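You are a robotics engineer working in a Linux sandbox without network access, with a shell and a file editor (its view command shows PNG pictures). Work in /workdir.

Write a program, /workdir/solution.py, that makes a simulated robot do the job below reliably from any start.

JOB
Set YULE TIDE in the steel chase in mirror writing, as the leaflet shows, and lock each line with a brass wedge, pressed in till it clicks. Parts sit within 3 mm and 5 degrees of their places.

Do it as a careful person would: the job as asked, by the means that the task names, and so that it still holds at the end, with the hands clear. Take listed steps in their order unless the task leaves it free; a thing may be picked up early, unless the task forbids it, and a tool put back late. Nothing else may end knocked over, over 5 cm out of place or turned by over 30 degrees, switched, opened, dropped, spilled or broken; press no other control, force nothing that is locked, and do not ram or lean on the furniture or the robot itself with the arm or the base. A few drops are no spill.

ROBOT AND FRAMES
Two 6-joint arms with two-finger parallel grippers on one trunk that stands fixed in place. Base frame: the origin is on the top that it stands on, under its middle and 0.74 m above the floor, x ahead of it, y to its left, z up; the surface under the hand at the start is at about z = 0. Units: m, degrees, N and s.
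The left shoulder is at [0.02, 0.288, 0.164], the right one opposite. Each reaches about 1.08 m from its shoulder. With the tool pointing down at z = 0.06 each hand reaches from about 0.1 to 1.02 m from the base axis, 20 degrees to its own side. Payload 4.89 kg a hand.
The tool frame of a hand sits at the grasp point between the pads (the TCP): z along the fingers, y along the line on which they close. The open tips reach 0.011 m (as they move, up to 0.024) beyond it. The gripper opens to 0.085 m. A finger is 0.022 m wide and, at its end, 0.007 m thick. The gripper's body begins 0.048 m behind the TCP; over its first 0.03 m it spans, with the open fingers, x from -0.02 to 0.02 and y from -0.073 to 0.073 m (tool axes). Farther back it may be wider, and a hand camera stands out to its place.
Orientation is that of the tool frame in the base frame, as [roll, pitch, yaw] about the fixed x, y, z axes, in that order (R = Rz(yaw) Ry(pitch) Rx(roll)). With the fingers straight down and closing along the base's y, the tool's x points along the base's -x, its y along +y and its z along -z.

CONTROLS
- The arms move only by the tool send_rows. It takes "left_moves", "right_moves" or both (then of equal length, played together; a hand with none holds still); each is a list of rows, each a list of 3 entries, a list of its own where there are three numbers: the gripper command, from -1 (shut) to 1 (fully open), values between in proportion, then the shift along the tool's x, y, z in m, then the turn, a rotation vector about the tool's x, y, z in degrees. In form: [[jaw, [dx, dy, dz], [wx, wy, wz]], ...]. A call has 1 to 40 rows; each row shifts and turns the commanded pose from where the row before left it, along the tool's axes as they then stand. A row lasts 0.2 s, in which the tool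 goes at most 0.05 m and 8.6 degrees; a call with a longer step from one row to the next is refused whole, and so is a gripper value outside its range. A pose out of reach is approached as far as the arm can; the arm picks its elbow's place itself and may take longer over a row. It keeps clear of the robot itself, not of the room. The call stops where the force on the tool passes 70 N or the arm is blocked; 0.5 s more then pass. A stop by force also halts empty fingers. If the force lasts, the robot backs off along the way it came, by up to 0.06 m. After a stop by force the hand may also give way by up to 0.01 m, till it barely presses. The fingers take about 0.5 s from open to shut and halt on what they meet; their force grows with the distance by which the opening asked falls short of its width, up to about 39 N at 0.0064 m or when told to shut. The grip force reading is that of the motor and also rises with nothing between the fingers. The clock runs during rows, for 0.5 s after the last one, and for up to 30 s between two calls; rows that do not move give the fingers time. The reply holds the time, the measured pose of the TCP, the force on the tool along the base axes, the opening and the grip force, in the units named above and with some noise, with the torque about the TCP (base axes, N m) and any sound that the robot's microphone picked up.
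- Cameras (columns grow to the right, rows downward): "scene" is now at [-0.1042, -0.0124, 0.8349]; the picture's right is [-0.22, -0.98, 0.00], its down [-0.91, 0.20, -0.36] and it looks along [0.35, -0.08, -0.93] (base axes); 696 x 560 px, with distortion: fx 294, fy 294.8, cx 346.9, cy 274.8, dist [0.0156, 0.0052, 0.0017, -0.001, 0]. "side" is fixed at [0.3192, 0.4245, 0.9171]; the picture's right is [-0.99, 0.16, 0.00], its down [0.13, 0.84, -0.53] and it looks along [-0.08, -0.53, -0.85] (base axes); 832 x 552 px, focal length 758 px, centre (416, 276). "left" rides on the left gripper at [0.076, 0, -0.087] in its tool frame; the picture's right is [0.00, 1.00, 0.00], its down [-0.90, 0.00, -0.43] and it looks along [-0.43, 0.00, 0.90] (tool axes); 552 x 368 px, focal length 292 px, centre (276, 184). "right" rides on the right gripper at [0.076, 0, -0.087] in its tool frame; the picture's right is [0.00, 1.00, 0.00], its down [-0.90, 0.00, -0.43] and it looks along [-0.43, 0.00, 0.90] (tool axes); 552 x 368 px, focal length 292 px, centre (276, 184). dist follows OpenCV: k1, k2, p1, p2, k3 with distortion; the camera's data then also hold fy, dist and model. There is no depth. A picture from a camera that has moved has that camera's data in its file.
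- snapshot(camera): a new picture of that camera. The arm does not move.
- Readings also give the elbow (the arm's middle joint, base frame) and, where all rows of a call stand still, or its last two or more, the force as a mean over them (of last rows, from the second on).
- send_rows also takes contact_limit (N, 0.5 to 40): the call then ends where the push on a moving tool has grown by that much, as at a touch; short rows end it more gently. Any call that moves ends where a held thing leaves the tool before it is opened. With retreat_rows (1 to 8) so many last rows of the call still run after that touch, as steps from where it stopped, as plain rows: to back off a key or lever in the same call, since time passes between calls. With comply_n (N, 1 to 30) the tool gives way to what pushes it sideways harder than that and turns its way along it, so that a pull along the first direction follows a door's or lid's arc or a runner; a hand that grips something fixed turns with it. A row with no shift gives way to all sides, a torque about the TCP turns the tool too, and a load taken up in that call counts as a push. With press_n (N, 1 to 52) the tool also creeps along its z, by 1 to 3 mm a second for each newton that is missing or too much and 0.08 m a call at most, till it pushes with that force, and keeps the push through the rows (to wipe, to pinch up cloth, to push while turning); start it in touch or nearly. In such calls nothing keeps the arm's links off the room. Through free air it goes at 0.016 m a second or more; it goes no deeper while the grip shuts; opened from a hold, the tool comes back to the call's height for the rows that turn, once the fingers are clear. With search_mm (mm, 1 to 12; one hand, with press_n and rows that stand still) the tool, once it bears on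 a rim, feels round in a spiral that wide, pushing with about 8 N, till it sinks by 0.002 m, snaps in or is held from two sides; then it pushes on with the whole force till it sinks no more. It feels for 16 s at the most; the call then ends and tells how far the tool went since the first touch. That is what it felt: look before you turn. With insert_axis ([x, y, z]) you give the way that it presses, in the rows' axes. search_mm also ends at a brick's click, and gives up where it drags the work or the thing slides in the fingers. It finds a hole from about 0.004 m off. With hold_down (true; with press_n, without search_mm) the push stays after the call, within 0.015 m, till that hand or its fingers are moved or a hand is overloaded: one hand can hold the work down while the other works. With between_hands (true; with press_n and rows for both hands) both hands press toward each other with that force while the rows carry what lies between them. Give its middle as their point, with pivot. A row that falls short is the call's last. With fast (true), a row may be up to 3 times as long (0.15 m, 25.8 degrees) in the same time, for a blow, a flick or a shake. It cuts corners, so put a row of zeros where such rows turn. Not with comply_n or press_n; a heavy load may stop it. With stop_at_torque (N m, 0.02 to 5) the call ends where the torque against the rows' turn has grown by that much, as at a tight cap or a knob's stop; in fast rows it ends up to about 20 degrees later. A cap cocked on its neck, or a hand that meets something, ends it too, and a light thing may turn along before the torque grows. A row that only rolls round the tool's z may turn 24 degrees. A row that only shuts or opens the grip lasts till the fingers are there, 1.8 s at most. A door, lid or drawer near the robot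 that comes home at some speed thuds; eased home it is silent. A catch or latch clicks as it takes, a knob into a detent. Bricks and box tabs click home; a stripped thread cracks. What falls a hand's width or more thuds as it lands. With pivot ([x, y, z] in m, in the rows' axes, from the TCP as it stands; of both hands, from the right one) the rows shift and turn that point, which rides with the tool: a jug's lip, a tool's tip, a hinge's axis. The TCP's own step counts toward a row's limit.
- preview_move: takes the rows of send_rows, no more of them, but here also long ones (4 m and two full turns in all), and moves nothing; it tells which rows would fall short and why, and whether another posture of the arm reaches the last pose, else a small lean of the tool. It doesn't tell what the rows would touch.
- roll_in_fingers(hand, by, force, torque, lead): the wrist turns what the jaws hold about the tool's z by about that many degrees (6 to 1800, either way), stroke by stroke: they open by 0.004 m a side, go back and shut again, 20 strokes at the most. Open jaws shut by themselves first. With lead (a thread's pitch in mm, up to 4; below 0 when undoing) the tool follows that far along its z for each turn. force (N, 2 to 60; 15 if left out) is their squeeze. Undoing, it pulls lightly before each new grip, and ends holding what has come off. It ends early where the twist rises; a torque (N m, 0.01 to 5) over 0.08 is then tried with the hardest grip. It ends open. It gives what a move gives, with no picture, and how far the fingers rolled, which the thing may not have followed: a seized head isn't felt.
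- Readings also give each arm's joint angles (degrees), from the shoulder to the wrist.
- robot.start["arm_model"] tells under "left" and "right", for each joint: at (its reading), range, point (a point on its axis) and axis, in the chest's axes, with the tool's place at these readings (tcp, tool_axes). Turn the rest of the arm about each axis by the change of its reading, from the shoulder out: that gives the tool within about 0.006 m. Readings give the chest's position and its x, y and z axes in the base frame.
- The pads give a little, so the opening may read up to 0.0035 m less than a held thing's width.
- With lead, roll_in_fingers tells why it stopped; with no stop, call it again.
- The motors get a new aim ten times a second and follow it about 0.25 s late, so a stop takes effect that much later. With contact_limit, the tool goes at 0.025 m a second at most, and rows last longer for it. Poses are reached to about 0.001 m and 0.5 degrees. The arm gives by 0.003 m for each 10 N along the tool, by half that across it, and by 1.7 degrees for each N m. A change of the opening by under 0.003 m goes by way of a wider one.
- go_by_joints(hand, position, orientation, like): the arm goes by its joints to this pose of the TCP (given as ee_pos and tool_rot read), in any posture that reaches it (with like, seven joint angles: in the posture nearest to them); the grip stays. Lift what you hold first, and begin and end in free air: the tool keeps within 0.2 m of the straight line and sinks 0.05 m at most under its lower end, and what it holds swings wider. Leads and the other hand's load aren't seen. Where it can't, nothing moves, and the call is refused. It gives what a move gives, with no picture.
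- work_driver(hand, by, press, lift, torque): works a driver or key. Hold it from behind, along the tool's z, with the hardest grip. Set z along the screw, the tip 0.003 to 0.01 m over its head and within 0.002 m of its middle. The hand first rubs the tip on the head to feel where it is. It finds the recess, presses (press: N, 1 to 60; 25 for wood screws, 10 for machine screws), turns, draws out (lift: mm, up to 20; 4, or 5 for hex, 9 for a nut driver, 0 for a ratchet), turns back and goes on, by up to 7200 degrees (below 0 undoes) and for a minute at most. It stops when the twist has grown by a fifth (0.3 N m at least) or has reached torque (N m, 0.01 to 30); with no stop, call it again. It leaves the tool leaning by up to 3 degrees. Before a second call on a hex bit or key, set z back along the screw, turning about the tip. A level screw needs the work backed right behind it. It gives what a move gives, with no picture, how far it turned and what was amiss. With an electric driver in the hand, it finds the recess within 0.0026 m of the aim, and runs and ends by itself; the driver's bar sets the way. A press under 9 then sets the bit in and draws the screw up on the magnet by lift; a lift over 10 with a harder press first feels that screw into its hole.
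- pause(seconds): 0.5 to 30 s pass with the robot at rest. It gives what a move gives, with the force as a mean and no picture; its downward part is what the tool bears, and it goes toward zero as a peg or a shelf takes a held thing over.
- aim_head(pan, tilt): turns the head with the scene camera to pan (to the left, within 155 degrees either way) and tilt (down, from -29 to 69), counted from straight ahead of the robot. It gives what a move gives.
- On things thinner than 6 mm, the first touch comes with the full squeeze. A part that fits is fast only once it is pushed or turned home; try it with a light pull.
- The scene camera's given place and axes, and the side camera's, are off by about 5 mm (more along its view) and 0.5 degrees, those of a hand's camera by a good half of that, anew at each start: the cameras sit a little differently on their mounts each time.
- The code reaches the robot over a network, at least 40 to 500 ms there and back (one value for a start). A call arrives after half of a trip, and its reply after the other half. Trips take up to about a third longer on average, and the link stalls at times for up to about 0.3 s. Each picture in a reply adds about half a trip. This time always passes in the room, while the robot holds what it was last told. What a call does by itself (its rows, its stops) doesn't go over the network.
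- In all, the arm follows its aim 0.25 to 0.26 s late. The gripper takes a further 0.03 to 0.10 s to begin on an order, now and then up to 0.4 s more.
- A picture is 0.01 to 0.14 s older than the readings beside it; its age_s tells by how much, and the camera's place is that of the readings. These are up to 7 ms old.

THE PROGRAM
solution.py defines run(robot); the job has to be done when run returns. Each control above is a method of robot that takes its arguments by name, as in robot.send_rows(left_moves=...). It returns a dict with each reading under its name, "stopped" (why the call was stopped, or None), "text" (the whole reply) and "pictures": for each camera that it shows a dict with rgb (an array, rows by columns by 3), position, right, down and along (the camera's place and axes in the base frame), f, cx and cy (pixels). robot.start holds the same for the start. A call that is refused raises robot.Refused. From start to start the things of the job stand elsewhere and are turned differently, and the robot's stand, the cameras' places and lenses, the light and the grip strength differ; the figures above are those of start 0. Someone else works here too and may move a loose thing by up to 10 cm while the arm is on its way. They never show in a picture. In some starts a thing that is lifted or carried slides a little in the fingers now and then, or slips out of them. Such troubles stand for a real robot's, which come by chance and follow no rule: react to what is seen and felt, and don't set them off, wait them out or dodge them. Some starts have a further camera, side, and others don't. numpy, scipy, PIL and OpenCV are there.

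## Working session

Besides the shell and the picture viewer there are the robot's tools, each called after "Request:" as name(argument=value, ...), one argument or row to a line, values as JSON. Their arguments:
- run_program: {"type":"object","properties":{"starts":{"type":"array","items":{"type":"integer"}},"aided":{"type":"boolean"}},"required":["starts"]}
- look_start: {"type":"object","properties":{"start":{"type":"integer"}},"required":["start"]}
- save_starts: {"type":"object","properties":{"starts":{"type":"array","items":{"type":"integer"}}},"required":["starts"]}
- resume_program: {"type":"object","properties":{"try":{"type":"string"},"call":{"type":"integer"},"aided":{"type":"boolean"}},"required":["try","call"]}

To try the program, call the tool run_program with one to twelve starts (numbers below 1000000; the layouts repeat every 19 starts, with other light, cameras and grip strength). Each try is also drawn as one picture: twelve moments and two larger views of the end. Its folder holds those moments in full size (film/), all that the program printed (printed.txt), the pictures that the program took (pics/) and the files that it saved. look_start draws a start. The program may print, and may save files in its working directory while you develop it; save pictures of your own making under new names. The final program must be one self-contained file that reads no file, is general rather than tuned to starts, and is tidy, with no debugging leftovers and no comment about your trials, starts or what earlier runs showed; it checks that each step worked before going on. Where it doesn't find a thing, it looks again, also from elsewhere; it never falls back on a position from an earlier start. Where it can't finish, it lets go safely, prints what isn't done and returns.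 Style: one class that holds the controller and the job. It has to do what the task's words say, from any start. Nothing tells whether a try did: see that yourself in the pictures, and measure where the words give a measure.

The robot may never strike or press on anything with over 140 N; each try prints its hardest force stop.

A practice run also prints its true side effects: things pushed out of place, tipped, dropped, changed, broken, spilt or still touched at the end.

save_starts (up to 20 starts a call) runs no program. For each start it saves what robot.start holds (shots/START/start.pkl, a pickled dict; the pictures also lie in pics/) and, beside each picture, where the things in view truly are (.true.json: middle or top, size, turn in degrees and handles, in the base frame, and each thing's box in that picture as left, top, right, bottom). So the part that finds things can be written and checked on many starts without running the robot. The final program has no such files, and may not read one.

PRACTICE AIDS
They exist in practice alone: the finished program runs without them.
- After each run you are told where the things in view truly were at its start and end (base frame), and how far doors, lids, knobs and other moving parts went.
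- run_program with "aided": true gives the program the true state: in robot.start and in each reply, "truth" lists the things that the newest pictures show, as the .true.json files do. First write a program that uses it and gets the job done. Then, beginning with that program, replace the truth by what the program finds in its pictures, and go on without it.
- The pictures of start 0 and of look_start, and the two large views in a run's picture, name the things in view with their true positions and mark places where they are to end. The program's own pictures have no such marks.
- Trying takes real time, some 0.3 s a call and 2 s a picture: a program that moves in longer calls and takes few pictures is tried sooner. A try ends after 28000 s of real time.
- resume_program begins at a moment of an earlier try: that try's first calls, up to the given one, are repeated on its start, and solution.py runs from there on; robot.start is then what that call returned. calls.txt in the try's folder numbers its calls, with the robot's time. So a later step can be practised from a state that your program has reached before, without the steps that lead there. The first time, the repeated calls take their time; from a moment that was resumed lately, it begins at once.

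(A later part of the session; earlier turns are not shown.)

Request:
run_program(
  starts=[219,218,212,214],
  aided=true,
)

```text
start 219: the program ran to its end; ended at 872 s after 565 calls; force stops 0; side effects: none; picture: runs/028_start219/film.png
truly, at the start (base frame, m): letter y block middle [0.202, 0.142, 0.017], turned -34.0 degrees; letter u block middle [0.237, -0.254, 0.021], turned 111.0 degrees; letter l block middle [0.453, 0.15, 0.021], turned 19.0 degrees; letter e block middle [0.314, -0.2, 0.021], turned 163.0 degrees; letter t block middle [0.184, -0.019, 0.012], turned 50.0 degrees; letter i block middle [0.445, 0.254, 0.021], turned 156.0 degrees; letter d block middle [0.334, 0.256, 0.021], turned 177.0 degrees; letter e block middle [0.365, 0.193, 0.021], turned 92.0 degrees; brass wedge middle [0.488, -0.015, 0.019], turned -160.0 degrees; brass wedge middle [0.16, -0.304, 0.01], turned 89.0 degrees; red t-shirt middle [0.45, 0.429, 0.039]; type leaflet middle [0.625, 0.005, 0.133], turned -90.0 degrees; white shirt tray middle [0.455, 0.425, 0.025], turned -90.0 degrees; letter v block middle [0.45, -0.225, 0.021], turned -85.0 degrees; letter f block middle [0.37, -0.145, 0.021], turned -87.0 degrees; type project board middle [0.365, 0.005, 0.005], turned -90.0 degrees
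truly, at the end (base frame, m): letter y block middle [0.202, 0.142, 0.017], turned -34.0 degrees; letter u block middle [0.237, -0.254, 0.021], turned 111.0 degrees; letter l block middle [0.453, 0.15, 0.021], turned 19.0 degrees; letter e block middle [0.314, -0.2, 0.021], turned 164.0 degrees; letter t block middle [0.286, -0.041, 0.024], turned -90.0 degrees; letter i block middle [0.295, -0.001, 0.025], turned 180.0 degrees; letter d block middle [0.334, 0.256, 0.021], turned 177.0 degrees; letter e block middle [0.365, 0.193, 0.021], turned 92.0 degrees; brass wedge middle [0.488, -0.015, 0.019], turned -160.0 degrees; brass wedge middle [0.16, -0.304, 0.01], turned 89.0 degrees; blue t-shirt middle [0.459, -0.41, 0.038]; red t-shirt middle [0.45, 0.429, 0.039]; letter v block middle [0.45, -0.225, 0.021], turned -85.0 degrees; grey shirt tray middle [0.455, -0.415, 0.025], turned -90.0 degrees; white shirt tray middle [0.455, 0.425, 0.025], turned -90.0 degrees; letter f block middle [0.37, -0.145, 0.021], turned -87.0 degrees
Setback: let fall on purpose.
Setback: the fingers met something at the I.
Setback: the fingers met something at the I.
Setback: the fingers met something at the I.
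Setback: the fingers met something at the I.
Setback: the fingers met something at the I.
Setback: the fingers met something at the I.
Setback: the fingers met something at the I.
Setback: the fingers met something at the I.
Not set: I.
calls 565 clock 871.4 real 472 cpu 78

start 218: the program ran to its end; ended at 1728 s after 1132 calls; force stops 0; side effects: none; picture: runs/028_start218/film.png
truly, at the start (base frame, m): letter y block middle [0.434, -0.028, 0.021], turned 16.0 degrees; letter u block middle [0.41, -0.14, 0.021], turned -134.0 degrees; letter l block middle [0.153, -0.016, 0.018], turned -110.0 degrees; letter e block middle [0.415, -0.195, 0.021], turned -95.0 degrees; letter t block middle [0.142, -0.174, 0.012], turned -21.0 degrees; letter i block middle [0.151, 0.213, 0.012], turned 13.0 degrees; letter d block middle [0.432, 0.12, 0.021], turned 85.0 degrees; letter e block middle [0.167, 0.122, 0.021], turned -167.0 degrees; brass wedge middle [0.159, -0.267, 0.017], turned -60.0 degrees; brass wedge middle [0.309, -0.352, 0.008], turned 90.0 degrees; blue t-shirt middle [0.409, -0.46, 0.038]; grey shirt tray middle [0.405, -0.466, 0.025], turned -90.0 degrees; letter v block middle [0.4, -0.275, 0.021], turned -85.0 degrees; type leaflet middle [0.578, -0.033, 0.133], turned -90.0 degrees; letter f block middle [0.32, -0.195, 0.021], turned -87.0 degrees; type project board middle [0.315, -0.045, 0.005], turned -90.0 degrees
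truly, at the end (base frame, m): letter y block middle [0.434, -0.028, 0.021], turned 16.0 degrees; letter u block middle [0.41, -0.14, 0.021], turned -134.0 degrees; letter l block middle [0.152, -0.016, 0.017], turned -110.0 degrees; letter e block middle [0.415, -0.195, 0.021], turned -95.0 degrees; letter t block middle [0.236, -0.09, 0.024], turned -90.0 degrees; letter i block middle [0.235, -0.048, 0.024], turned 1.0 degrees; letter d block middle [0.432, 0.12, 0.021], turned 85.0 degrees; letter e block middle [0.167, 0.122, 0.021], turned -167.0 degrees; brass wedge middle [0.159, -0.267, 0.017], turned -59.0 degrees; brass wedge middle [0.309, -0.352, 0.008], turned 90.0 degrees; blue t-shirt middle [0.409, -0.46, 0.038]; red t-shirt middle [0.4, 0.379, 0.039]; grey shirt tray middle [0.405, -0.466, 0.025], turned -90.0 degrees; white shirt tray middle [0.405, 0.375, 0.025], turned -90.0 degrees; letter v block middle [0.4, -0.275, 0.021], turned -85.0 degrees; letter f block middle [0.32, -0.195, 0.021], turned -87.0 degrees
Setback: let fall on purpose.
Setback: the fingers met something at the I.
Setback: let fall on purpose.
Setback: let fall on purpose.
Setback: the fingers met something at the I.
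Setback: let fall on purpose.
Setback: the fingers met something at the I.
Setback: the fingers met something at the I.
Setback: the fingers met something at the I.
Not set: I.
calls 1132 clock 1728.1 real 921 cpu 161

start 212: the program ran to its end; ended at 1384 s after 937 calls; force stops 0; side effects: none; picture: runs/028_start212/film.png
truly, at the start (base frame, m): letter y block middle [0.206, 0.263, 0.018], turned 178.0 degrees; letter u block middle [0.467, -0.088, 0.021], turned 47.0 degrees; letter l block middle [0.294, 0.293, 0.021], turned -52.0 degrees; letter e block middle [0.482, 0.012, 0.021], turned 52.0 degrees; letter t block middle [0.183, -0.11, 0.012], turned 179.0 degrees; letter i block middle [0.202, 0.138, 0.017], turned -132.0 degrees; letter d block middle [0.411, 0.201, 0.021], turned -112.0 degrees; letter e block middle [0.559, 0.265, 0.012], turned -10.0 degrees; brass wedge middle [0.21, 0.02, 0.017], turned 94.0 degrees; brass wedge middle [0.269, -0.271, 0.019], turned -37.0 degrees; type leaflet middle [0.625, 0.005, 0.133], turned -90.0 degrees; red t-shirt middle [0.45, 0.429, 0.039]; white shirt tray middle [0.455, 0.425, 0.025], turned -90.0 degrees; letter v block middle [0.45, -0.225, 0.021], turned -85.0 degrees; letter f block middle [0.37, -0.145, 0.021], turned -87.0 degrees; type project board middle [0.365, 0.005, 0.005], turned -90.0 degrees
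truly, at the end (base frame, m): letter y block middle [0.206, 0.263, 0.017], turned 179.0 degrees; letter u block middle [0.467, -0.088, 0.021], turned 47.0 degrees; letter l block middle [0.294, 0.293, 0.021], turned -52.0 degrees; letter e block middle [0.482, 0.012, 0.021], turned 52.0 degrees; letter t block middle [0.286, -0.041, 0.024], turned -90.0 degrees; letter i block middle [0.287, -0.002, 0.024], turned -1.0 degrees; letter d block middle [0.411, 0.201, 0.021], turned -112.0 degrees; letter e block middle [0.559, 0.265, 0.012], turned -10.0 degrees; brass wedge middle [0.21, 0.02, 0.017], turned 94.0 degrees; brass wedge middle [0.269, -0.271, 0.019], turned -37.0 degrees; red t-shirt middle [0.45, 0.429, 0.039]; blue t-shirt middle [0.459, -0.41, 0.038]; white shirt tray middle [0.455, 0.425, 0.025], turned -90.0 degrees; grey shirt tray middle [0.455, -0.415, 0.025], turned -90.0 degrees; letter v block middle [0.45, -0.225, 0.021], turned -85.0 degrees; letter f block middle [0.37, -0.145, 0.021], turned -87.0 degrees
Setback: the fingers missed the T.
Setback: let fall on purpose.
Setback: the fingers met something at the I.
Setback: the fingers met something at the I.
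Setback: let fall on purpose.
Setback: the fingers met something at the I.
Setback: the fingers met something at the I.
Setback: let fall on purpose.
Setback: the fingers met something at the I.
Not set: I.
calls 937 clock 1384.3 real 732 cpu 124

start 214: the program ran to its end; ended at 1906 s after 1036 calls; force stops 0; side effects: none; picture: runs/028_start214/film.png
truly, at the start (base frame, m): letter y block middle [0.182, 0.126, 0.012], turned 82.0 degrees; letter u block middle [0.225, -0.187, 0.021], turned 73.0 degrees; letter l block middle [0.183, 0.177, 0.012], turned -61.0 degrees; letter e block middle [0.273, -0.271, 0.012], turned -116.0 degrees; letter t block middle [0.303, -0.066, 0.021], turned -99.0 degrees; letter i block middle [0.439, 0.063, 0.021], turned 17.0 degrees; letter d block middle [0.435, 0.146, 0.021], turned -98.0 degrees; letter e block middle [0.246, 0.374, 0.012], turned 54.0 degrees; brass wedge middle [0.496, -0.019, 0.019], turned -149.0 degrees; brass wedge middle [0.179, 0.004, 0.01], turned 104.0 degrees; type leaflet middle [0.625, 0.055, 0.133], turned -90.0 degrees; red t-shirt middle [0.45, 0.479, 0.039]; white shirt tray middle [0.455, 0.475, 0.025], turned -90.0 degrees; letter v block middle [0.45, -0.175, 0.021], turned -85.0 degrees; letter f block middle [0.37, -0.095, 0.021], turned -87.0 degrees; type project board middle [0.365, 0.055, 0.005], turned -90.0 degrees
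truly, at the end (base frame, m): letter y block middle [0.182, 0.126, 0.012], turned 82.0 degrees; letter u block middle [0.225, -0.187, 0.021], turned 73.0 degrees; letter l block middle [0.183, 0.177, 0.012], turned -61.0 degrees; letter e block middle [0.273, -0.271, 0.012], turned -116.0 degrees; letter t block middle [0.286, 0.01, 0.024], turned -90.0 degrees; letter i block middle [0.286, 0.038, 0.024], turned 0.0 degrees; letter d block middle [0.435, 0.146, 0.021], turned -98.0 degrees; letter e block middle [0.246, 0.374, 0.012], turned 54.0 degrees; brass wedge middle [0.496, -0.019, 0.019], turned -149.0 degrees; brass wedge middle [0.179, 0.004, 0.01], turned 104.0 degrees; red t-shirt middle [0.45, 0.479, 0.039]; blue t-shirt middle [0.459, -0.36, 0.038]; white shirt tray middle [0.455, 0.475, 0.025], turned -90.0 degrees; grey shirt tray middle [0.455, -0.365, 0.025], turned -90.0 degrees; letter v block middle [0.45, -0.175, 0.021], turned -85.0 degrees; letter f block middle [0.37, -0.095, 0.021], turned -87.0 degrees
Setback: let fall on purpose.
Setback: the fingers met something at the I.
Setback: the fingers met something at the I.
Setback: the fingers met something at the I.
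Setback: the fingers met something at the I.
Setback: the fingers met something at the I.
Setback: the fingers met something at the I.
Setback: the fingers met something at the I.
Setback: let fall on purpose.
Not set: I.
calls 1036 clock 1906.2 real 937 cpu 151
```

```bash
cd /workdir; cp dev/sol_023.py solution.py; for d in runs/028*; do echo "== $d"; awk '/DROPPED/{p=1} p' $d/trace.txt | grep -v "follow_chase\|look from\|identify [23]" | cut -c1-190; done
```

```text
== runs/028_start212
[365] DROPPED I a
[376]   lies at [-8. -1.  1.] tilt 90 yaw 1.0
[376] SETBACK let fall on purpose
[394]   identify 4 I t93 q0.84 sure [ 0.285 -0.012  0.023] {} | true I t90 err [ 0.1 -0.5 -0.8] dyaw -11.0
[400]   identify 5 I t87 q0.88 sure [ 0.285 -0.013  0.023] {} | true I t90 err [ 0.2 -1.2 -1.1] dyaw 12.2
[400] DRAG I [ 0.2852 -0.0132  0.0229] y [ 0.97  0.04 -0.24] z [ 0.05 -1.    0.05]
[405]     confirm I q0.79 d [-0.1  0.2 -0.5] [-0.1 -0.   0. ] 
[411]      drag {'contact_limit': 3} False tip [ 0.2849 -0.0121  0.0332] x [-1. -0.] [-0.6, -0.1, 1.0] ([0.285, -0.012, 0.024], 91, 0.0) stopped in row 11 (right hand): the force on the tool
[413]      drag {'press_n': 4} True tip [0.2857 0.0079 0.0342] x [-1. -0.] [1.2, -0.7, 7.2] ([0.286, -0.001, 0.026], 75, 49.0) 
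[414]   dragged to [0.2851 0.0068 0.0229]
[434]   identify 4 I t89 q0.88 sure [ 0.285 -0.001  0.023] {} | true I t90 err [-0.3  1.9 -0.6] dyaw -1.5
[440]   identify 5 I t90 q0.85 sure [ 0.285 -0.004  0.023] {} | true I t90 err [ 0.1 -1.1 -0.7] dyaw 1.4
[440] DRAG I [ 0.2851 -0.0041  0.0233] y [-0.97 -0.02  0.24] z [ 0.02 -1.    0.  ]
[445]     confirm I q0.58 d [ 0.  -0.1  0.4] [-0.1 -0.  -0. ] 
[448]      drag {'contact_limit': 3} False tip [ 0.2855 -0.0085  0.0314] x [ 0. -1.] [0.1, 0.2, 0.3] ([0.285, -0.004, 0.024], 90, 0.0) stopped in row 14 (right hand): the force on the tool c
[450]      drag {'press_n': 4} True tip [0.2853 0.0113 0.0313] x [ 0.01 -1.  ] [0.1, -1.7, 2.7] ([0.285, 0.005, 0.024], 90, 1.0) 
[451]   dragged to [0.2851 0.0159 0.0233]
[471]   identify 4 I t88 q0.87 sure [0.284 0.007 0.024] {} | true I t90 err [-1.2  2.3 -0.4] dyaw -7.2
[477]   identify 5 I t90 q0.80 sure [0.284 0.004 0.023] {} | true I t90 err [-0.8 -0.7 -0.7] dyaw -1.6
[477]   way I right c21.1 shift lean4 ax2 sp14
[482]     confirm I q0.79 d [ 0.1 -0.5 -0.3] [ 0.1  0.  -0. ] 
[487] SETBACK the fingers met something at the I
[507]   identify 4 I t86 q0.76 unsure [0.284 0.004 0.024] {} | true I t90 err [-1.  -1.   0.3] dyaw 17.1
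[513]   identify 5 I t91 q0.83 sure [0.284 0.005 0.023] {} | true I t90 err [-0.7 -0.4 -0.7] dyaw -3.6
[513]   way I right c21.1 shift lean4 ax2 sp14
[518]     confirm I q0.89 d [ 0.2 -1.   0.2] [ 0.2  0.1 -0. ] 
[521] SETBACK the fingers met something at the I
[541]   identify 4 I t86 q0.72 unsure [0.284 0.004 0.024] {} | true I t90 err [-0.5 -1.1 -0.2] dyaw 16.0
[547]   identify 5 I t87 q0.77 sure [0.285 0.004 0.023] {} | true I t90 err [-0.4 -0.9 -0.6] dyaw 14.0
[547]   way I right c21.3 shift lean15 ax2 sp14
[552]     confirm I q0.85 d [-0.2  1.   0.5] [-0.2 -0.1  0. ] 
[565] LAID I [ 0.288 -0.15   0.016] t90 lean0
[582]   identify 4 I t90 q0.86 sure [ 0.288 -0.151  0.016] {} | true I t90 err [ 0.7 -1.2  0. ] dyaw 44.8
[586]   identify 5 I t90 q0.74 sure [ 0.288 -0.151  0.016] {} | true I t90 err [ 0.5 -1.4  0. ] dyaw 44.7
[586]   way I left c17.2 shift lean30 ax1 sp14
[593]     confirm I q0.61 d [ 0.  -1.1 -0.3] [-0.6  0.   0. ] 
[606] LAID I [ 0.252 -0.15   0.02 ] t0 lean60
[617]   way I right c0.2 SET lean0 ax1 sp14
[622]     confirm I q0.82 d [0.5 0.4 0. ] [0.  0.  0.4] 
[634] DROPPED I a
[641]   lies at [-10.   2.   1.] tilt 89 yaw -170.0
[641] SETBACK let fall on purpose
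[659]   identify 4 I t88 q0.85 sure [ 0.288 -0.011  0.023] {} | true I t89 err [-0.2 -0.6 -0.9] dyaw -6.5
[665]   identify 5 I t87 q0.89 sure [ 0.288 -0.011  0.023] {} | true I t89 err [-0.2 -0.5 -0.8] dyaw -7.8
[665] DRAG I [ 0.2878 -0.0105  0.0232] y [0.94 0.23 0.25] z [ 0.22 -0.97  0.05]
[670]     confirm I q0.83 d [-0.1 -0.3 -0.1] [-0.4  0.1  0. ] 
[676]      drag {'contact_limit': 3} False tip [ 0.2873 -0.0056  0.0316] x [-0.  1.] [0.2, -0.5, 0.8] ([0.288, -0.009, 0.024], 87, -179.0) stopped in row 12 (left hand): the force on the too
[678]      drag {'press_n': 4} True tip [0.3049 0.0043 0.0353] x [-0.  1.] [-1.3, -2.2, 5.0] ([0.296, -0.003, 0.029], 90, 180.0) 
[679]   dragged to [ 0.3051 -0.0005  0.0232]
[699]   identify 4 I t85 q0.84 sure [ 0.295 -0.004  0.024] {} | true I t86 err [ 0.2 -0.5 -0.8] dyaw -2.3
[703]   identify 5 I t85 q0.80 sure [ 0.295 -0.004  0.024] {} | true I t86 err [ 0.2 -0.5 -0.8] dyaw -4.3
[703]   way I right c24.8 shift lean17 ax2 sp8
[708]     confirm I q0.83 d [-0.   0.2  0.6] [ 0.1 -0.   0. ] 
[713] SETBACK the fingers met something at the I
[733]   identify 4 I t86 q0.88 sure [ 0.295 -0.004  0.024] {} | true I t86 err [ 0.1 -0.7 -0.7] dyaw 1.3
[737]   identify 5 I t86 q0.82 sure [ 0.295 -0.004  0.025] {} | true I t86 err [-0.1 -0.6 -0.3] dyaw 1.8
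[737]   way I left c24.7 shift lean16 ax2 sp8
[742]     confirm I q0.89 d [ 0.1  0.3 -0.6] [-0.1  0.  -0. ] 
[746] SETBACK the fingers met something at the I
[766]   identify 4 I t87 q0.87 sure [ 0.295 -0.003  0.025] {} | true I t86 err [-0.3 -0.  -0.2] dyaw 3.4
[772]   identify 5 I t87 q0.85 sure [ 0.294 -0.003  0.025] {} | true I t86 err [-0.5 -0.1 -0.2] dyaw 3.0
[772]   way I left c24.7 shift lean5 ax2 sp8
[777]     confirm I q0.91 d [-0.1 -0.2  0.1] [-0.1  0.   0. ] 
[790] LAID I [0.45  0.12  0.016] t90 lean20
[807]   identify 4 I t90 q0.98 sure [0.452 0.12  0.016] {} | true I t90 err [2.5 0.8 0. ] dyaw 14.0
[811]   identify 5 I t90 q0.94 sure [0.451 0.12  0.016] {} | true I t90 err [2.4 0.7 0. ] dyaw 14.0
[811]   way I left c20.4 shift lean0 ax2 sp14
[816]     confirm I q0.91 d [ 0.  -0.1  0.1] [-0. -0. -0.] 
[829] LAID I [0.45  0.12  0.016] t90 lean0
[846]   identify 4 I t90 q0.99 sure [0.45  0.122 0.016] {} | true I t90 err [1.1 1.7 0. ] dyaw 29.3
[850]   identify 5 I t90 q0.93 sure [0.449 0.119 0.016] {} | true I t90 err [-0.3 -0.9  0. ] dyaw 29.3
[850]   way I left c15.1 shift lean40 ax1 sp14
[855]     confirm I q0.60 d [ 0.  -0.2 -0.7] [-0.2  0.   0. ] 
[868] LAID I [0.324 0.228 0.02 ] t0 lean50
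[877]   way I left c0.3 SET lean0 ax1 sp14
[882]     confirm I q0.86 d [-0.1  0.1  0. ] [0.  0.  0.2] 
[894] DROPPED I a
[899]   lies at [-18.   1.   1.] tilt 90 yaw -1.0
[899] SETBACK let fall on purpose
[917]   identify 4 I t88 q0.76 sure [ 0.287 -0.002  0.023] {} | true I t90 err [-0.2 -0.3 -0.9] dyaw 9.7
[923]   identify 5 I t87 q0.73 sure [ 0.287 -0.002  0.023] {} | true I t90 err [-0.2 -0.4 -0.7] dyaw 11.8
[923]   way I left c25.6 shift lean5 ax2 sp8
[928]     confirm I q0.94 d [ 0.  -0.1  0.4] [-0.2 -0.   0. ] 
[932] SETBACK the fingers met something at the I
== runs/028_start214
[211] DROPPED I a
[216]   lies at [-7. -1.  1.] tilt 90 yaw -180.0
[216] SETBACK let fall on purpose
[237]   identify 4 I t87 q0.85 sure [0.285 0.037 0.024] {} | true I t90 err [ 0.  -0.3  0.1] dyaw 11.9
[245]   identify 5 I t90 q0.89 sure [0.285 0.037 0.024] {} | true I t90 err [-0.2 -0.1 -0.2] dyaw 1.1
[245] DRAG I [0.2848 0.0369 0.0238] y [-0.97 -0.02  0.25] z [ 0.02 -1.   -0.  ]
[250]     confirm I q0.76 d [-0.1  0.2  0.8] [ 0.3  0.1 -0. ] 
[256]      drag {'contact_limit': 3} False tip [0.2845 0.0373 0.0334] x [-1. -0.] [0.5, 0.2, 0.0] ([0.285, 0.037, 0.024], 90, -180.0) stopped in row 12 (right hand): the force on the tool ch
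[258]      drag {'press_n': 4} True tip [0.2843 0.056  0.0335] x [-1.    0.01] [1.1, -1.0, 4.2] ([0.286, 0.05, 0.024], 89, -178.0) 
[259]   dragged to [0.2848 0.0569 0.0238]
[279]   identify 4 I t88 q0.87 sure [0.285 0.053 0.023] {} | true I t90 err [-0.9  2.6 -0.5] dyaw -7.1
[283]   identify 5 I t88 q0.77 unsure [0.285 0.052 0.024] {} | true I t90 err [-0.9  2.5 -0.3] dyaw -7.6
[283]   way I left c21.3 shift lean4 ax2 sp8
[288]     confirm I q0.74 d [-0.  -0.1  0.6] [ 0.1 -0.   0. ] 
[293] SETBACK the fingers met something at the I
[315]   identify 4 I t86 q0.85 unsure [0.285 0.053 0.022] {} | true I t90 err [-0.8  2.9 -1.5] dyaw -16.2
[321]   identify 5 I t87 q0.76 sure [0.285 0.049 0.023] {} | true I t90 err [-0.9 -1.  -0.6] dyaw 13.7
[321]   way I left c23.6 shift lean5 ax2 sp8
[326]     confirm I q0.85 d [-0.   0.1 -0.6] [0.1 0.  0. ] 
[331] SETBACK the fingers met something at the I
[353]   identify 4 I t85 q0.76 unsure [0.285 0.049 0.023] {} | true I t90 err [-0.7 -0.9 -0.5] dyaw 20.4
[359]   identify 5 I t87 q0.80 sure [0.285 0.049 0.024] {} | true I t90 err [-0.8 -0.8 -0.5] dyaw 13.4
[359]   way I left c23.7 shift lean24 ax2 sp8
[364]     confirm I q0.83 d [-0.   0.3 -0.3] [0.2 0.  0. ] 
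[369] SETBACK the fingers met something at the I
[391]   identify 4 I t85 q0.74 unsure [0.285 0.049 0.023] {} | true I t90 err [-0.8 -1.  -0.8] dyaw 23.1
[397]   identify 5 I t88 q0.79 sure [0.285 0.049 0.023] {} | true I t90 err [-0.8 -0.8 -0.9] dyaw 9.7
[397]   way I left c23.6 shift lean4 ax2 sp8
[402]     confirm I q0.89 d [-0.1  0.3 -0.2] [-0.1 -0.  -0. ] 
[407] SETBACK the fingers met something at the I
[429]   identify 4 I t84 q0.73 sure [0.285 0.049 0.023] {} | true I t90 err [-0.8 -0.9 -0.8] dyaw 23.4
[435]   identify 5 I t87 q0.77 sure [0.285 0.049 0.023] {} | true I t90 err [-0.9 -0.8 -0.8] dyaw 13.3
[435]   way I left c23.6 shift lean14 ax2 sp8
[440]     confirm I q0.85 d [ 0.   0.1 -0.4] [-0.1 -0.  -0. ] 
[445] SETBACK the fingers met something at the I
[467]   identify 4 I t86 q0.77 sure [0.285 0.049 0.023] {} | true I t90 err [-0.8 -0.9 -0.9] dyaw 18.2
[473]   identify 5 I t88 q0.79 sure [0.285 0.049 0.023] {} | true I t90 err [-0.9 -0.8 -0.9] dyaw 9.2
[473]   way I left c23.8 shift lean24 ax2 sp8
[478]     confirm I q0.93 d [ 0.1 -0.3 -0.4] [ 0.  0. -0.] 
[483] SETBACK the fingers met something at the I
[505]   identify 4 I t85 q0.75 sure [0.285 0.049 0.023] {} | true I t90 err [-0.8 -1.  -1.1] dyaw 22.6
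[511]   identify 5 I t87 q0.80 sure [0.285 0.049 0.023] {} | true I t90 err [-0.9 -0.8 -1.1] dyaw 12.4
[511]   way I left c24.0 shift lean24 ax2 sp8
[516]     confirm I q0.91 d [-0.2  0.9 -0.2] [0.2 0.  0. ] 
[521] SETBACK the fingers met something at the I
[543]   identify 4 I t84 q0.73 unsure [0.285 0.049 0.023] {} | true I t90 err [-0.8 -0.9 -1. ] dyaw 23.0
[549]   identify 5 I t87 q0.75 sure [0.285 0.049 0.023] {} | true I t90 err [-0.8 -0.8 -0.8] dyaw 13.5
[549]   way I left c24.0 shift lean17 ax2 sp8
[554]     confirm I q0.71 d [-0.1  0.3 -0.4] [ 0.3  0.1 -0. ] 
[567] LAID I [0.468 0.066 0.016] t90 lean30
[584]   identify 4 I t90 q0.89 sure [0.468 0.07  0.016] {} | true I t90 err [-0.6  2.7  0. ] dyaw 35.8
[584]   way I left c15.5 shift lean30 ax1 sp14
[589]     confirm I q0.59 d [-0.  -0.1 -0.4] [ 0.1  0.  -0. ] 
[602] LAID I [0.342 0.264 0.02 ] t0 lean60
[619]   identify 4 I t180 q1.05 sure [0.341 0.263 0.02 ] {} | true I t180 err [-0.2 -0.6 -0.5] dyaw 0.7
[623]   identify 5 I t180 q1.04 sure [0.341 0.263 0.02 ] {} | true I t180 err [-0.2 -0.7 -0.5] dyaw 0.7
[623]   way I left c22.4 shift lean60 ax1 sp14
[628]     confirm I q0.95 d [ 0.5 -0.   0. ] [-0.   0.  -0.3] 
[641] LAID I [0.378 0.228 0.016] t90 lean29
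[658]   identify 4 I t90 q1.01 sure [0.38  0.233 0.016] {} | true I t90 err [1.1 2.7 0. ] dyaw 24.2
[662]   identify 5 I t90 q0.93 sure [0.38  0.233 0.016] {} | true I t90 err [1.1 2.6 0. ] dyaw 24.2
[662]   way I left c14.7 shift lean30 ax1 sp14
[667]     confirm I q0.61 d [ 0.   0.1 -0.5] [ 0.1 -0.   0. ] 
[678] LAID I [0.342 0.264 0.02 ] t0 lean60
[695]   identify 4 I t180 q1.02 sure [0.341 0.263 0.02 ] {} | true I t180 err [-1.1  0.  -0.5] dyaw 0.3
[699]   identify 5 I t180 q1.03 sure [0.341 0.263 0.02 ] {} | true I t180 err [-1.  -0.1 -0.5] dyaw 0.3
[699]   way I left c23.1 shift lean30 ax1 sp14
[704]     confirm I q0.97 d [ 0.8 -0.1  0. ] [-0.  -0.  -0.1] 
[717] LAID I [0.342 0.264 0.016] t90 lean60
[734]   identify 4 I t90 q1.05 sure [0.342 0.264 0.016] {} | true I t90 err [-0.1 -0.3  0. ] dyaw -26.2
[738]   identify 5 I t90 q0.96 sure [0.343 0.261 0.016] {} | true I t90 err [ 1.4 -2.8  0. ] dyaw -26.2
[738]   way I left c18.9 shift lean40 ax1 sp14
[743]     confirm I q0.94 d [ 0.   0.1 -0.2] [ 0.1  0.  -0. ] 
[756] LAID I [0.432 0.246 0.02 ] t0 lean50
[773]   identify 4 I t180 q1.03 sure [0.431 0.245 0.02 ] {} | true I t180 err [-0.2 -0.1 -0.5] dyaw 0.8
[777]   identify 5 I t180 q1.05 sure [0.431 0.245 0.02 ] {} | true I t180 err [-0.2 -0.2 -0.5] dyaw 0.7
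[777]   way I left c23.1 shift lean30 ax1 sp14
[782]     confirm I q0.99 d [ 0.6 -0.1  0. ] [-0.  0. -0.] 
[795] LAID I [0.342 0.264 0.016] t90 lean60
[812]   identify 4 I t90 q1.06 sure [0.342 0.263 0.016] {} | true I t90 err [-0.3 -0.6  0. ] dyaw -25.6
[816]   identify 5 I t90 q0.97 sure [0.343 0.261 0.016] {} | true I t90 err [ 1.1 -3.1  0. ] dyaw -25.6
[816]   way I left c20.4 shift lean0 ax2 sp14
[821]     confirm I q0.94 d [0.  0.1 0.1] [0. 0. 0.] 
[834] LAID I [0.36  0.264 0.016] t90 lean0
[851]   identify 4 I t90 q1.04 sure [0.359 0.264 0.016] {} | true I t90 err [-0.9 -0.7  0. ] dyaw -26.2
[855]   identify 5 I t90 q0.95 sure [0.361 0.262 0.016] {} | true I t90 err [ 0.6 -3.2  0. ] dyaw -26.2
[855]   way I left c14.4 shift lean60 ax1 sp14
[860]     confirm I q0.83 d [ 0.  -0.1 -0.3] [ 0.  0. -0.] 
[873] LAID I [0.468 0.228 0.02 ] t0 lean30
[892]   identify 4 I t180 q1.05 sure [0.467 0.228 0.02 ] {} | true I t180 err [-0.4 -0.1 -0.5] dyaw 0.4
[896]   identify 5 I t180 q1.05 sure [0.467 0.228 0.02 ] {} | true I t180 err [-0.5  0.  -0.5] dyaw 0.3
[896]   way I left c23.0 shift lean30 ax1 sp14
[901]     confirm I q0.99 d [-0.7  0.3  0. ] [-0.   0.  -0.4] 
[912] LAID I [0.342 0.264 0.016] t90 lean60
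[929]   identify 4 I t90 q1.03 sure [0.341 0.264 0.016] {} | true I t90 err [-0.3 -0.2  0. ] dyaw -25.7
[933]   identify 5 I t90 q0.95 sure [0.342 0.261 0.016] {} | true I t90 err [ 1.1 -2.7  0. ] dyaw -25.7
[933]   way I left c20.5 shift lean0 ax1 sp14
[938]     confirm I q0.90 d [ 0.   0.1 -0.2] [ 0.1 -0.  -0. ] 
[949] LAID I [0.342 0.264 0.016] t90 lean0
[966]   identify 4 I t90 q1.03 sure [0.34  0.265 0.016] {} | true I t90 err [-0.7 -0.5  0. ] dyaw -13.9
[970]   identify 5 I t90 q0.95 sure [0.34  0.265 0.016] {} | true I t90 err [-0.6 -0.4  0. ] dyaw -13.9
[970]   way I right^ c19.9 shift lean30 ax1 sp14
[981]     confirm I q0.54 d [ 0.  -0.  -0.1] [-0.  0.  0.] 
[994] LAID I [0.36  0.246 0.02 ] t0 lean60
[1010]   way I left c0.3 SET lean0 ax1 sp14
[1015]     confirm I q0.79 d [-0.4 -0.7  0. ] [0.  0.  0.8] 
[1027] DROPPED I a
[1032]   lies at [-8.  0.  1.] tilt 90 yaw 0.0
[1032] SETBACK let fall on purpose
== runs/028_start218
[217] DROPPED I a
[228]   lies at [-18.  -2.   1.] tilt 92 yaw 0.0
[228] SETBACK let fall on purpose
[244]   identify 4 I t90 q0.76 sure [ 0.233 -0.055  0.023] {} | true I t92 err [-0.7 -3.7 -1.1] dyaw -6.8
[250]   identify 5 I t88 q0.68 sure [ 0.234 -0.052  0.023] {} | true I t92 err [-0.3 -0.7 -0.7] dyaw -17.1
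[250]   way I left c25.0 shift lean13 ax2 sp8
[255]     confirm I q0.73 d [0.2 0.7 1.2] [-0.3  0.1  0. ] 
[260] SETBACK the fingers met something at the I
[280]   identify 4 I t87 q0.89 sure [ 0.233 -0.055  0.023] {} | true I t92 err [-1.3 -3.7 -0.8] dyaw 5.1
[284]   identify 5 I t87 q0.83 unsure [ 0.233 -0.055  0.023] {} | true I t92 err [-1.3 -3.7 -0.9] dyaw 3.9
[284] DRAG I [ 0.2327 -0.0547  0.0231] y [-0.96  0.14  0.23] z [-0.13 -0.99  0.05]
[289]     confirm I q0.75 d [ 0.  -0.2  0.2] [-0.2 -0.1 -0. ] 
[291]      drag {'contact_limit': 4} True tip [ 0.2325 -0.0551  0.0404] x [-1. -0.] [0.6, 0.7, 0.3] ([0.234, -0.051, 0.024], 92, 0.0) 
[296]      drag {'contact_limit': 3} False tip [ 0.2337 -0.0552  0.0335] x [-1. -0.] [-0.2, 0.4, -0.4] ([0.234, -0.051, 0.024], 92, 0.0) stopped in row 13 (right hand): the force on the tool
[298]      drag {'press_n': 4} True tip [ 0.2332 -0.036   0.0336] x [-1. -0.] [1.4, -2.1, 4.4] ([0.235, -0.038, 0.024], 92, 0.0) 
[299]   dragged to [ 0.2327 -0.0347  0.0231]
[321]   identify 4 I t89 q0.77 sure [ 0.233 -0.041  0.022] {} | true I t92 err [-2.1 -3.7 -2.1] dyaw -5.9
[327]   identify 5 I t89 q0.73 sure [ 0.233 -0.038  0.022] {} | true I t92 err [-1.6 -0.5 -1.6] dyaw -15.4
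[327]   way I right c20.4 shift lean4 ax2 sp14
[332]     confirm I q0.77 d [-0.1 -0.4 -0.2] [-0.9  0.2  0. ] 
[345] LAID I [ 0.234 -0.204  0.016] t90 lean10
[362]   identify 4 I t90 q0.89 sure [ 0.232 -0.207  0.016] {} | true I t90 err [-2.7 -2.1  0. ] dyaw -67.0
[366]   identify 5 I t90 q0.82 sure [ 0.232 -0.207  0.016] {} | true I t90 err [-2.8 -2.2  0. ] dyaw -66.9
[366]   way I left^ c20.3 shift lean30 ax1 sp14
[378]     confirm I q0.54 d [0.  1.2 0.2] [0.6 0.  0. ] 
[391] LAID I [0.216 0.21  0.02 ] t0 lean60
[414]   identify 4 I t180 q1.01 sure [0.214 0.211 0.02 ] {} | true I t180 err [-1.1  0.5 -0.5] dyaw 0.1
[418]   identify 5 I t180 q1.04 sure [0.214 0.21  0.02 ] {} | true I t180 err [-1.1  0.5 -0.5] dyaw 0.1
[418]   way I left c22.3 shift lean60 ax1 sp14
[423]     confirm I q0.96 d [ 0.5 -0.4  0. ] [-0.  0. -0.] 
[436] LAID I [0.324 0.138 0.016] t90 lean30
[453]   identify 4 I t90 q1.00 sure [0.324 0.139 0.016] {} | true I t90 err [-1.8  0.7  0. ] dyaw 27.1
[457]   identify 5 I t90 q0.84 sure [0.324 0.139 0.016] {} | true I t90 err [-1.7  0.8  0. ] dyaw 27.1
[457]   way I left c17.1 shift lean30 ax1 sp14
[462]     confirm I q0.57 d [0.  0.  1.2] [-0.4  0.  -0. ] 
[475] LAID I [0.27 0.21 0.02] t0 lean60
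[484]   way I left c0.9 SET lean0 ax1 sp14
[489]     confirm I q0.85 d [ 0.5 -0.2  0. ] [ 0.   0.  -0.2] 
[501] DROPPED I a
[506]   lies at [-8. -2.  1.] tilt 92 yaw 0.0
[506] SETBACK let fall on purpose
[524]   identify 4 I t92 q0.94 sure [ 0.233 -0.061  0.022] {} | true I t92 err [-1.  -0.5 -2. ] dyaw 0.9
[530]   identify 5 I t92 q0.93 sure [ 0.233 -0.061  0.022] {} | true I t92 err [-0.9 -0.4 -2. ] dyaw -0.4
[530] DRAG I [ 0.2331 -0.0614  0.022 ] y [ 0.96  0.15 -0.23] z [ 0.15 -0.99 -0.04]
[535]     confirm I q0.89 d [-0.   0.2 -0.5] [0. 0. 0.] 
[541]      drag {'contact_limit': 3} False tip [ 0.2317 -0.0563  0.032 ] x [-0.  1.] [0.4, -0.2, 1.3] ([0.234, -0.061, 0.024], 92, 0.0) stopped in row 11 (left hand): the force on the tool c
[543]      drag {'press_n': 4} True tip [ 0.2324 -0.0368  0.0325] x [-0.  1.] [-0.3, -1.8, 6.3] ([0.234, -0.053, 0.026], 79, 45.0) 
[544]   dragged to [ 0.2331 -0.0414  0.022 ]
[564]   identify 4 I t91 q0.79 sure [ 0.233 -0.054  0.023] {} | true I t92 err [-1.5 -0.2 -0.6] dyaw 2.2
[568]   identify 5 I t91 q0.77 sure [ 0.233 -0.054  0.023] {} | true I t92 err [-1.6 -0.4 -1. ] dyaw 1.8
[568] DRAG I [ 0.2334 -0.0544  0.023 ] y [-0.96 -0.12  0.24] z [ 0.12 -0.99 -0.02]
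[573]     confirm I q0.79 d [-0.   0.1  0. ] [-0.1 -0.   0. ] 
[579]      drag {'contact_limit': 3} False tip [ 0.2334 -0.0551  0.0337] x [-1. -0.] [-0.6, 0.8, 0.0] ([0.235, -0.055, 0.024], 92, 0.0) stopped in row 12 (right hand): the force on the tool 
[581]      drag {'press_n': 4} True tip [ 0.2333 -0.0365  0.0335] x [-1. -0.] [1.6, -2.5, 4.6] ([0.235, -0.04, 0.024], 90, 2.0) 
[582]   dragged to [ 0.2334 -0.0344  0.023 ]
[604]   identify 4 I t90 q0.76 sure [ 0.234 -0.04   0.022] {} | true I t90 err [-1.5 -0.5 -1.9] dyaw -0.2
[610]   identify 5 I t89 q0.75 sure [ 0.233 -0.041  0.022] {} | true I t90 err [-1.5 -0.6 -1.8] dyaw 4.7
[610]   way I right c20.4 shift lean4 ax2 sp14
[615]     confirm I q0.87 d [ 0.  -0.   0.5] [-0.1 -0.  -0. ] 
[628] LAID I [ 0.234 -0.204  0.016] t90 lean10
[646]   identify 4 I t90 q0.97 sure [ 0.231 -0.207  0.016] {} | true I t90 err [-0.8 -0.6  0. ] dyaw -2.0
[650]   identify 5 I t90 q0.89 sure [ 0.231 -0.207  0.016] {} | true I t90 err [-0.9 -0.8  0. ] dyaw -2.0
[650]   way I left^ c19.5 shift lean30 ax1 sp14
[662]     confirm I q0.57 d [0.  1.4 1.2] [0.6 0.  0. ] 
[675] LAID I [0.216 0.21  0.02 ] t0 lean60
[690]   way I right^ c4.8 SET lean0 ax1 sp14
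[702]     confirm I q0.71 d [ 1.  -1.2  0. ] [ 0.   0.  -0.7] 
[714] DROPPED I a
[725]   lies at [-18.  -4.   1.] tilt 89 yaw -176.0
[725] SETBACK let fall on purpose
[743]   identify 4 I t91 q0.76 sure [ 0.231 -0.055  0.022] {} | true I t89 err [-1.2 -3.7 -1.9] dyaw 1.2
[749]   identify 5 I t88 q0.71 sure [ 0.23  -0.052  0.023] {} | true I t89 err [-1.5 -0.6 -1.4] dyaw -4.1
[749]   way I right c24.8 shift lean5 ax2 sp8
[754]     confirm I q0.77 d [-0.1 -0.3  0.1] [-0.  0.  0.] 
[759] SETBACK the fingers met something at the I
[781]   identify 4 I t93 q0.76 sure [ 0.231 -0.054  0.023] {} | true I t88 err [-1.1 -3.4 -1.4] dyaw -6.1
[787]   identify 5 I t93 q0.73 sure [ 0.231 -0.054  0.023] {} | true I t88 err [-1.1 -3.2 -1. ] dyaw -5.3
[787] DRAG I [ 0.2309 -0.0542  0.023 ] y [ 0.96  0.13 -0.25] z [ 0.12 -0.99 -0.05]
[792]     confirm I q0.72 d [ 0.  -0.2  0.2] [0.5 0.1 0. ] 
[798]      drag {'contact_limit': 3} False tip [ 0.2312 -0.0544  0.034 ] x [-1.    0.01] [0.5, -0.5, -0.1] ([0.232, -0.051, 0.024], 88, 180.0) stopped in row 10 (right hand): the force on th
[800]      drag {'press_n': 4} True tip [ 0.2309 -0.0353  0.034 ] x [-1.  0.] [1.6, -1.8, 3.6] ([0.233, -0.038, 0.024], 90, -178.0) 
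[801]   dragged to [ 0.2309 -0.0342  0.023 ]
[823]   identify 4 I t90 q0.77 sure [ 0.232 -0.041  0.022] {} | true I t90 err [-1.3 -3.5 -1.5] dyaw -0.2
[829]   identify 5 I t88 q0.72 sure [ 0.232 -0.038  0.023] {} | true I t90 err [-1.5 -0.4 -1.1] dyaw -8.8
[829]   way I right c20.6 shift lean15 ax2 sp14
[834]     confirm I q0.75 d [0.  0.  0.1] [ 0.1 -0.   0. ] 
[847] LAID I [ 0.306 -0.276  0.016] t90 lean0
[864]   identify 4 I t90 q0.88 sure [ 0.307 -0.282  0.016] {} | true I t90 err [-0.4 -3.6  0. ] dyaw -44.3
[868]   identify 5 I t90 q0.79 sure [ 0.307 -0.279  0.016] {} | true I t90 err [-0.4 -0.9  0. ] dyaw -44.4
[868]   way I right c15.2 shift lean40 ax1 sp14
[873]     confirm I q0.53 d [0.  0.5 1.1] [ 0.1 -0.   0. ] 
[886] LAID I [ 0.234 -0.222  0.02 ] t0 lean50
[895]   way I right c1.2 SET lean0 ax1 sp14
[900]     confirm I q0.78 d [-0.2 -0.4  0. ] [0.  0.  0.1] 
[912] DROPPED I A
[917]   lies at [-21.  -1.   1.] tilt 90 yaw 1.0
[917] SETBACK let fall on purpose
[1022] SURVEY 2 cpu 14 chase [ 0.2696 -0.0451] -89.98 V(399,-275 t0 q0.90) D(431,121 t0 q0.83) U(409,-140 t0 q0.83) Y(433,-28 t0 q0.87) F(319,-195 t0 q0.88) P(229,106 t0 q0.83) E(414,-195 t0
[1041]   identify 4 I t89 q0.92 unsure [ 0.234 -0.051  0.023] {} | true I t90 err [-1. -3. -1.] dyaw 4.8
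[1045]   identify 5 I t90 q0.82 sure [ 0.234 -0.048  0.023] {} | true I t90 err [-1.1 -0.1 -1.2] dyaw -1.0
[1045]   way I right c22.5 shift lean4 ax2 sp8
[1050]     confirm I q0.90 d [-0.1 -0.5 -1.2] [ 0.2 -0.1 -0. ] 
[1055] SETBACK the fingers met something at the I
[1075]   identify 4 I t87 q0.65 unsure [ 0.234 -0.049  0.022] {} | true I t90 err [-0.7 -0.6 -1.8] dyaw -11.7
[1081]   identify 5 I t85 q0.68 sure [ 0.234 -0.048  0.022] {} | true I t90 err [-0.8 -0.3 -1.6] dyaw -20.6
[1081]   way I right c23.5 shift lean6 ax2 sp8
[1086]     confirm I q0.82 d [-0.1 -0.1 -0.5] [ 0.2 -0.  -0. ] 
[1091] SETBACK the fingers met something at the I
[1111]   identify 4 I t91 q0.74 sure [ 0.234 -0.052  0.022] {} | true I t90 err [-0.7 -3.7 -2.3] dyaw -5.2
[1117]   identify 5 I t86 q0.69 sure [ 0.234 -0.048  0.022] {} | true I t90 err [-0.9 -0.4 -1.6] dyaw -14.7
[1117]   way I right c23.5 shift lean7 ax2 sp8
[1122]     confirm I q0.72 d [ 0.  -0.   0.2] [-0.  0.  0.] 
[1127] SETBACK the fingers met something at the I
== runs/028_start219
[212] DROPPED I a
[217]   lies at [-7.  3.  1.] tilt 90 yaw 177.0
[217] SETBACK let fall on purpose
[235]   identify 4 I t89 q0.84 sure [ 0.29  -0.013  0.024] {} | true I t90 err [ 0.9 -1.  -0.4] dyaw -4.3
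[243]   identify 5 I t88 q0.87 sure [ 0.29  -0.013  0.023] {} | true I t90 err [ 0.7 -1.1 -0.6] dyaw -7.3
[243] DRAG I [ 0.2897 -0.0131  0.0234] y [ 0.97 -0.05  0.25] z [-0.06 -1.    0.03]
[248]     confirm I q0.81 d [-0.1 -0.4  0.3] [-0.3  0.1  0. ] 
[254]      drag {'contact_limit': 3} False tip [ 0.2901 -0.0083  0.032 ] x [0. 1.] [-0.1, 0.1, 0.9] ([0.289, -0.013, 0.024], 91, 179.0) stopped in row 13 (left hand): the force on the tool c
[256]      drag {'press_n': 4} True tip [0.2991 0.0076 0.0344] x [-0.  1.] [-2.0, -3.6, 5.8] ([0.295, -0.001, 0.026], 90, 178.0) 
[257]   dragged to [0.2997 0.0043 0.0234]
[279]   identify 4 I t87 q0.84 unsure [0.296 0.002 0.024] {} | true I t91 err [ 0.7  2.7 -0.7] dyaw 7.4
[285]   identify 5 I t89 q0.80 sure [ 0.296 -0.002  0.025] {} | true I t91 err [ 0.6 -0.6 -0.2] dyaw -4.7
[285]   way I left c24.5 shift lean8 ax2 sp8
[290]     confirm I q0.84 d [ 0.3  0.8 -0.1] [-0.2  0.1 -0. ] 
[295] SETBACK the fingers met something at the I
[317]   identify 4 I t86 q0.82 sure [ 0.295 -0.002  0.024] {} | true I t91 err [ 0.4 -0.7 -1. ] dyaw -14.3
[323]   identify 5 I t87 q0.79 sure [ 0.295 -0.002  0.024] {} | true I t91 err [ 0.2 -0.6 -0.7] dyaw -12.8
[323]   way I left c24.5 shift lean8 ax2 sp8
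[328]     confirm I q0.80 d [0.1 0.4 0.8] [ 0.2 -0.1  0. ] 
[333] SETBACK the fingers met something at the I
[355]   identify 4 I t95 q0.78 sure [ 0.296 -0.001  0.024] {} | true I t91 err [ 0.7 -0.1 -0.9] dyaw 14.8
[361]   identify 5 I t91 q0.78 sure [ 0.295 -0.001  0.024] {} | true I t91 err [ 0.3 -0.4 -0.9] dyaw 1.0
[361]   way I left c24.8 shift lean18 ax2 sp8
[366]     confirm I q0.85 d [-0.1 -0.3 -0.3] [-0.6  0.2 -0. ] 
[371] SETBACK the fingers met something at the I
[393]   identify 4 I t86 q0.80 sure [ 0.295 -0.002  0.024] {} | true I t91 err [ 0.4 -0.7 -1. ] dyaw -16.4
[399]   identify 5 I t91 q0.79 sure [ 0.295 -0.001  0.024] {} | true I t91 err [ 0.2 -0.1 -0.9] dyaw 1.1
[399]   way I left c24.6 shift lean3 ax2 sp8
[404]     confirm I q0.89 d [ 0.1  0.4 -0.2] [ 0.3 -0.1 -0. ] 
[409] SETBACK the fingers met something at the I
[431]   identify 4 I t86 q0.78 sure [ 0.295 -0.002  0.024] {} | true I t91 err [ 0.2 -0.6 -1. ] dyaw -15.4
[437]   identify 5 I t86 q0.76 sure [ 0.295 -0.002  0.024] {} | true I t91 err [ 0.1 -0.5 -0.8] dyaw -14.0
[437]   way I left c24.7 shift lean28 ax2 sp8
[442]     confirm I q0.88 d [0.1 0.3 0.1] [ 0.7 -0.2 -0. ] 
[445] SETBACK the fingers met something at the I
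[467]   identify 4 I t87 q0.78 sure [ 0.295 -0.002  0.024] {} | true I t91 err [ 0.4 -0.7 -1.2] dyaw -11.8
[473]   identify 5 I t92 q0.77 sure [ 0.295 -0.001  0.024] {} | true I t91 err [ 0.3 -0.1 -1. ] dyaw 4.7
[473]   way I left c24.8 shift lean3 ax2 sp8
[478]     confirm I q0.85 d [-0.2 -0.5  0.6] [-0.1  0.  -0. ] 
[483] SETBACK the fingers met something at the I
[505]   identify 4 I t87 q0.79 sure [ 0.296 -0.002  0.024] {} | true I t91 err [ 0.5 -0.9 -1.2] dyaw -12.9
[511]   identify 5 I t94 q0.77 sure [ 0.295 -0.001  0.024] {} | true I t91 err [ 0.4 -0.1 -1. ] dyaw 11.0
[511]   way I left c25.0 shift lean9 ax2 sp8
[516]     confirm I q0.89 d [ 0.1  0.2 -0.2] [ 0.1 -0.  -0. ] 
[520] SETBACK the fingers met something at the I
[542]   identify 4 I t93 q0.76 sure [ 0.295 -0.001  0.024] {} | true I t91 err [ 0.4  0.1 -0.7] dyaw 7.7
[548]   identify 5 I t90 q0.76 sure [ 0.295 -0.001  0.024] {} | true I t91 err [ 0.2 -0.1 -0.8] dyaw -0.9
[548]   way I left c24.6 shift lean18 ax2 sp8
[553]     confirm I q0.79 d [0.  0.1 1. ] [ 0.3 -0.1 -0. ] 
[558] SETBACK the fingers met something at the I
```

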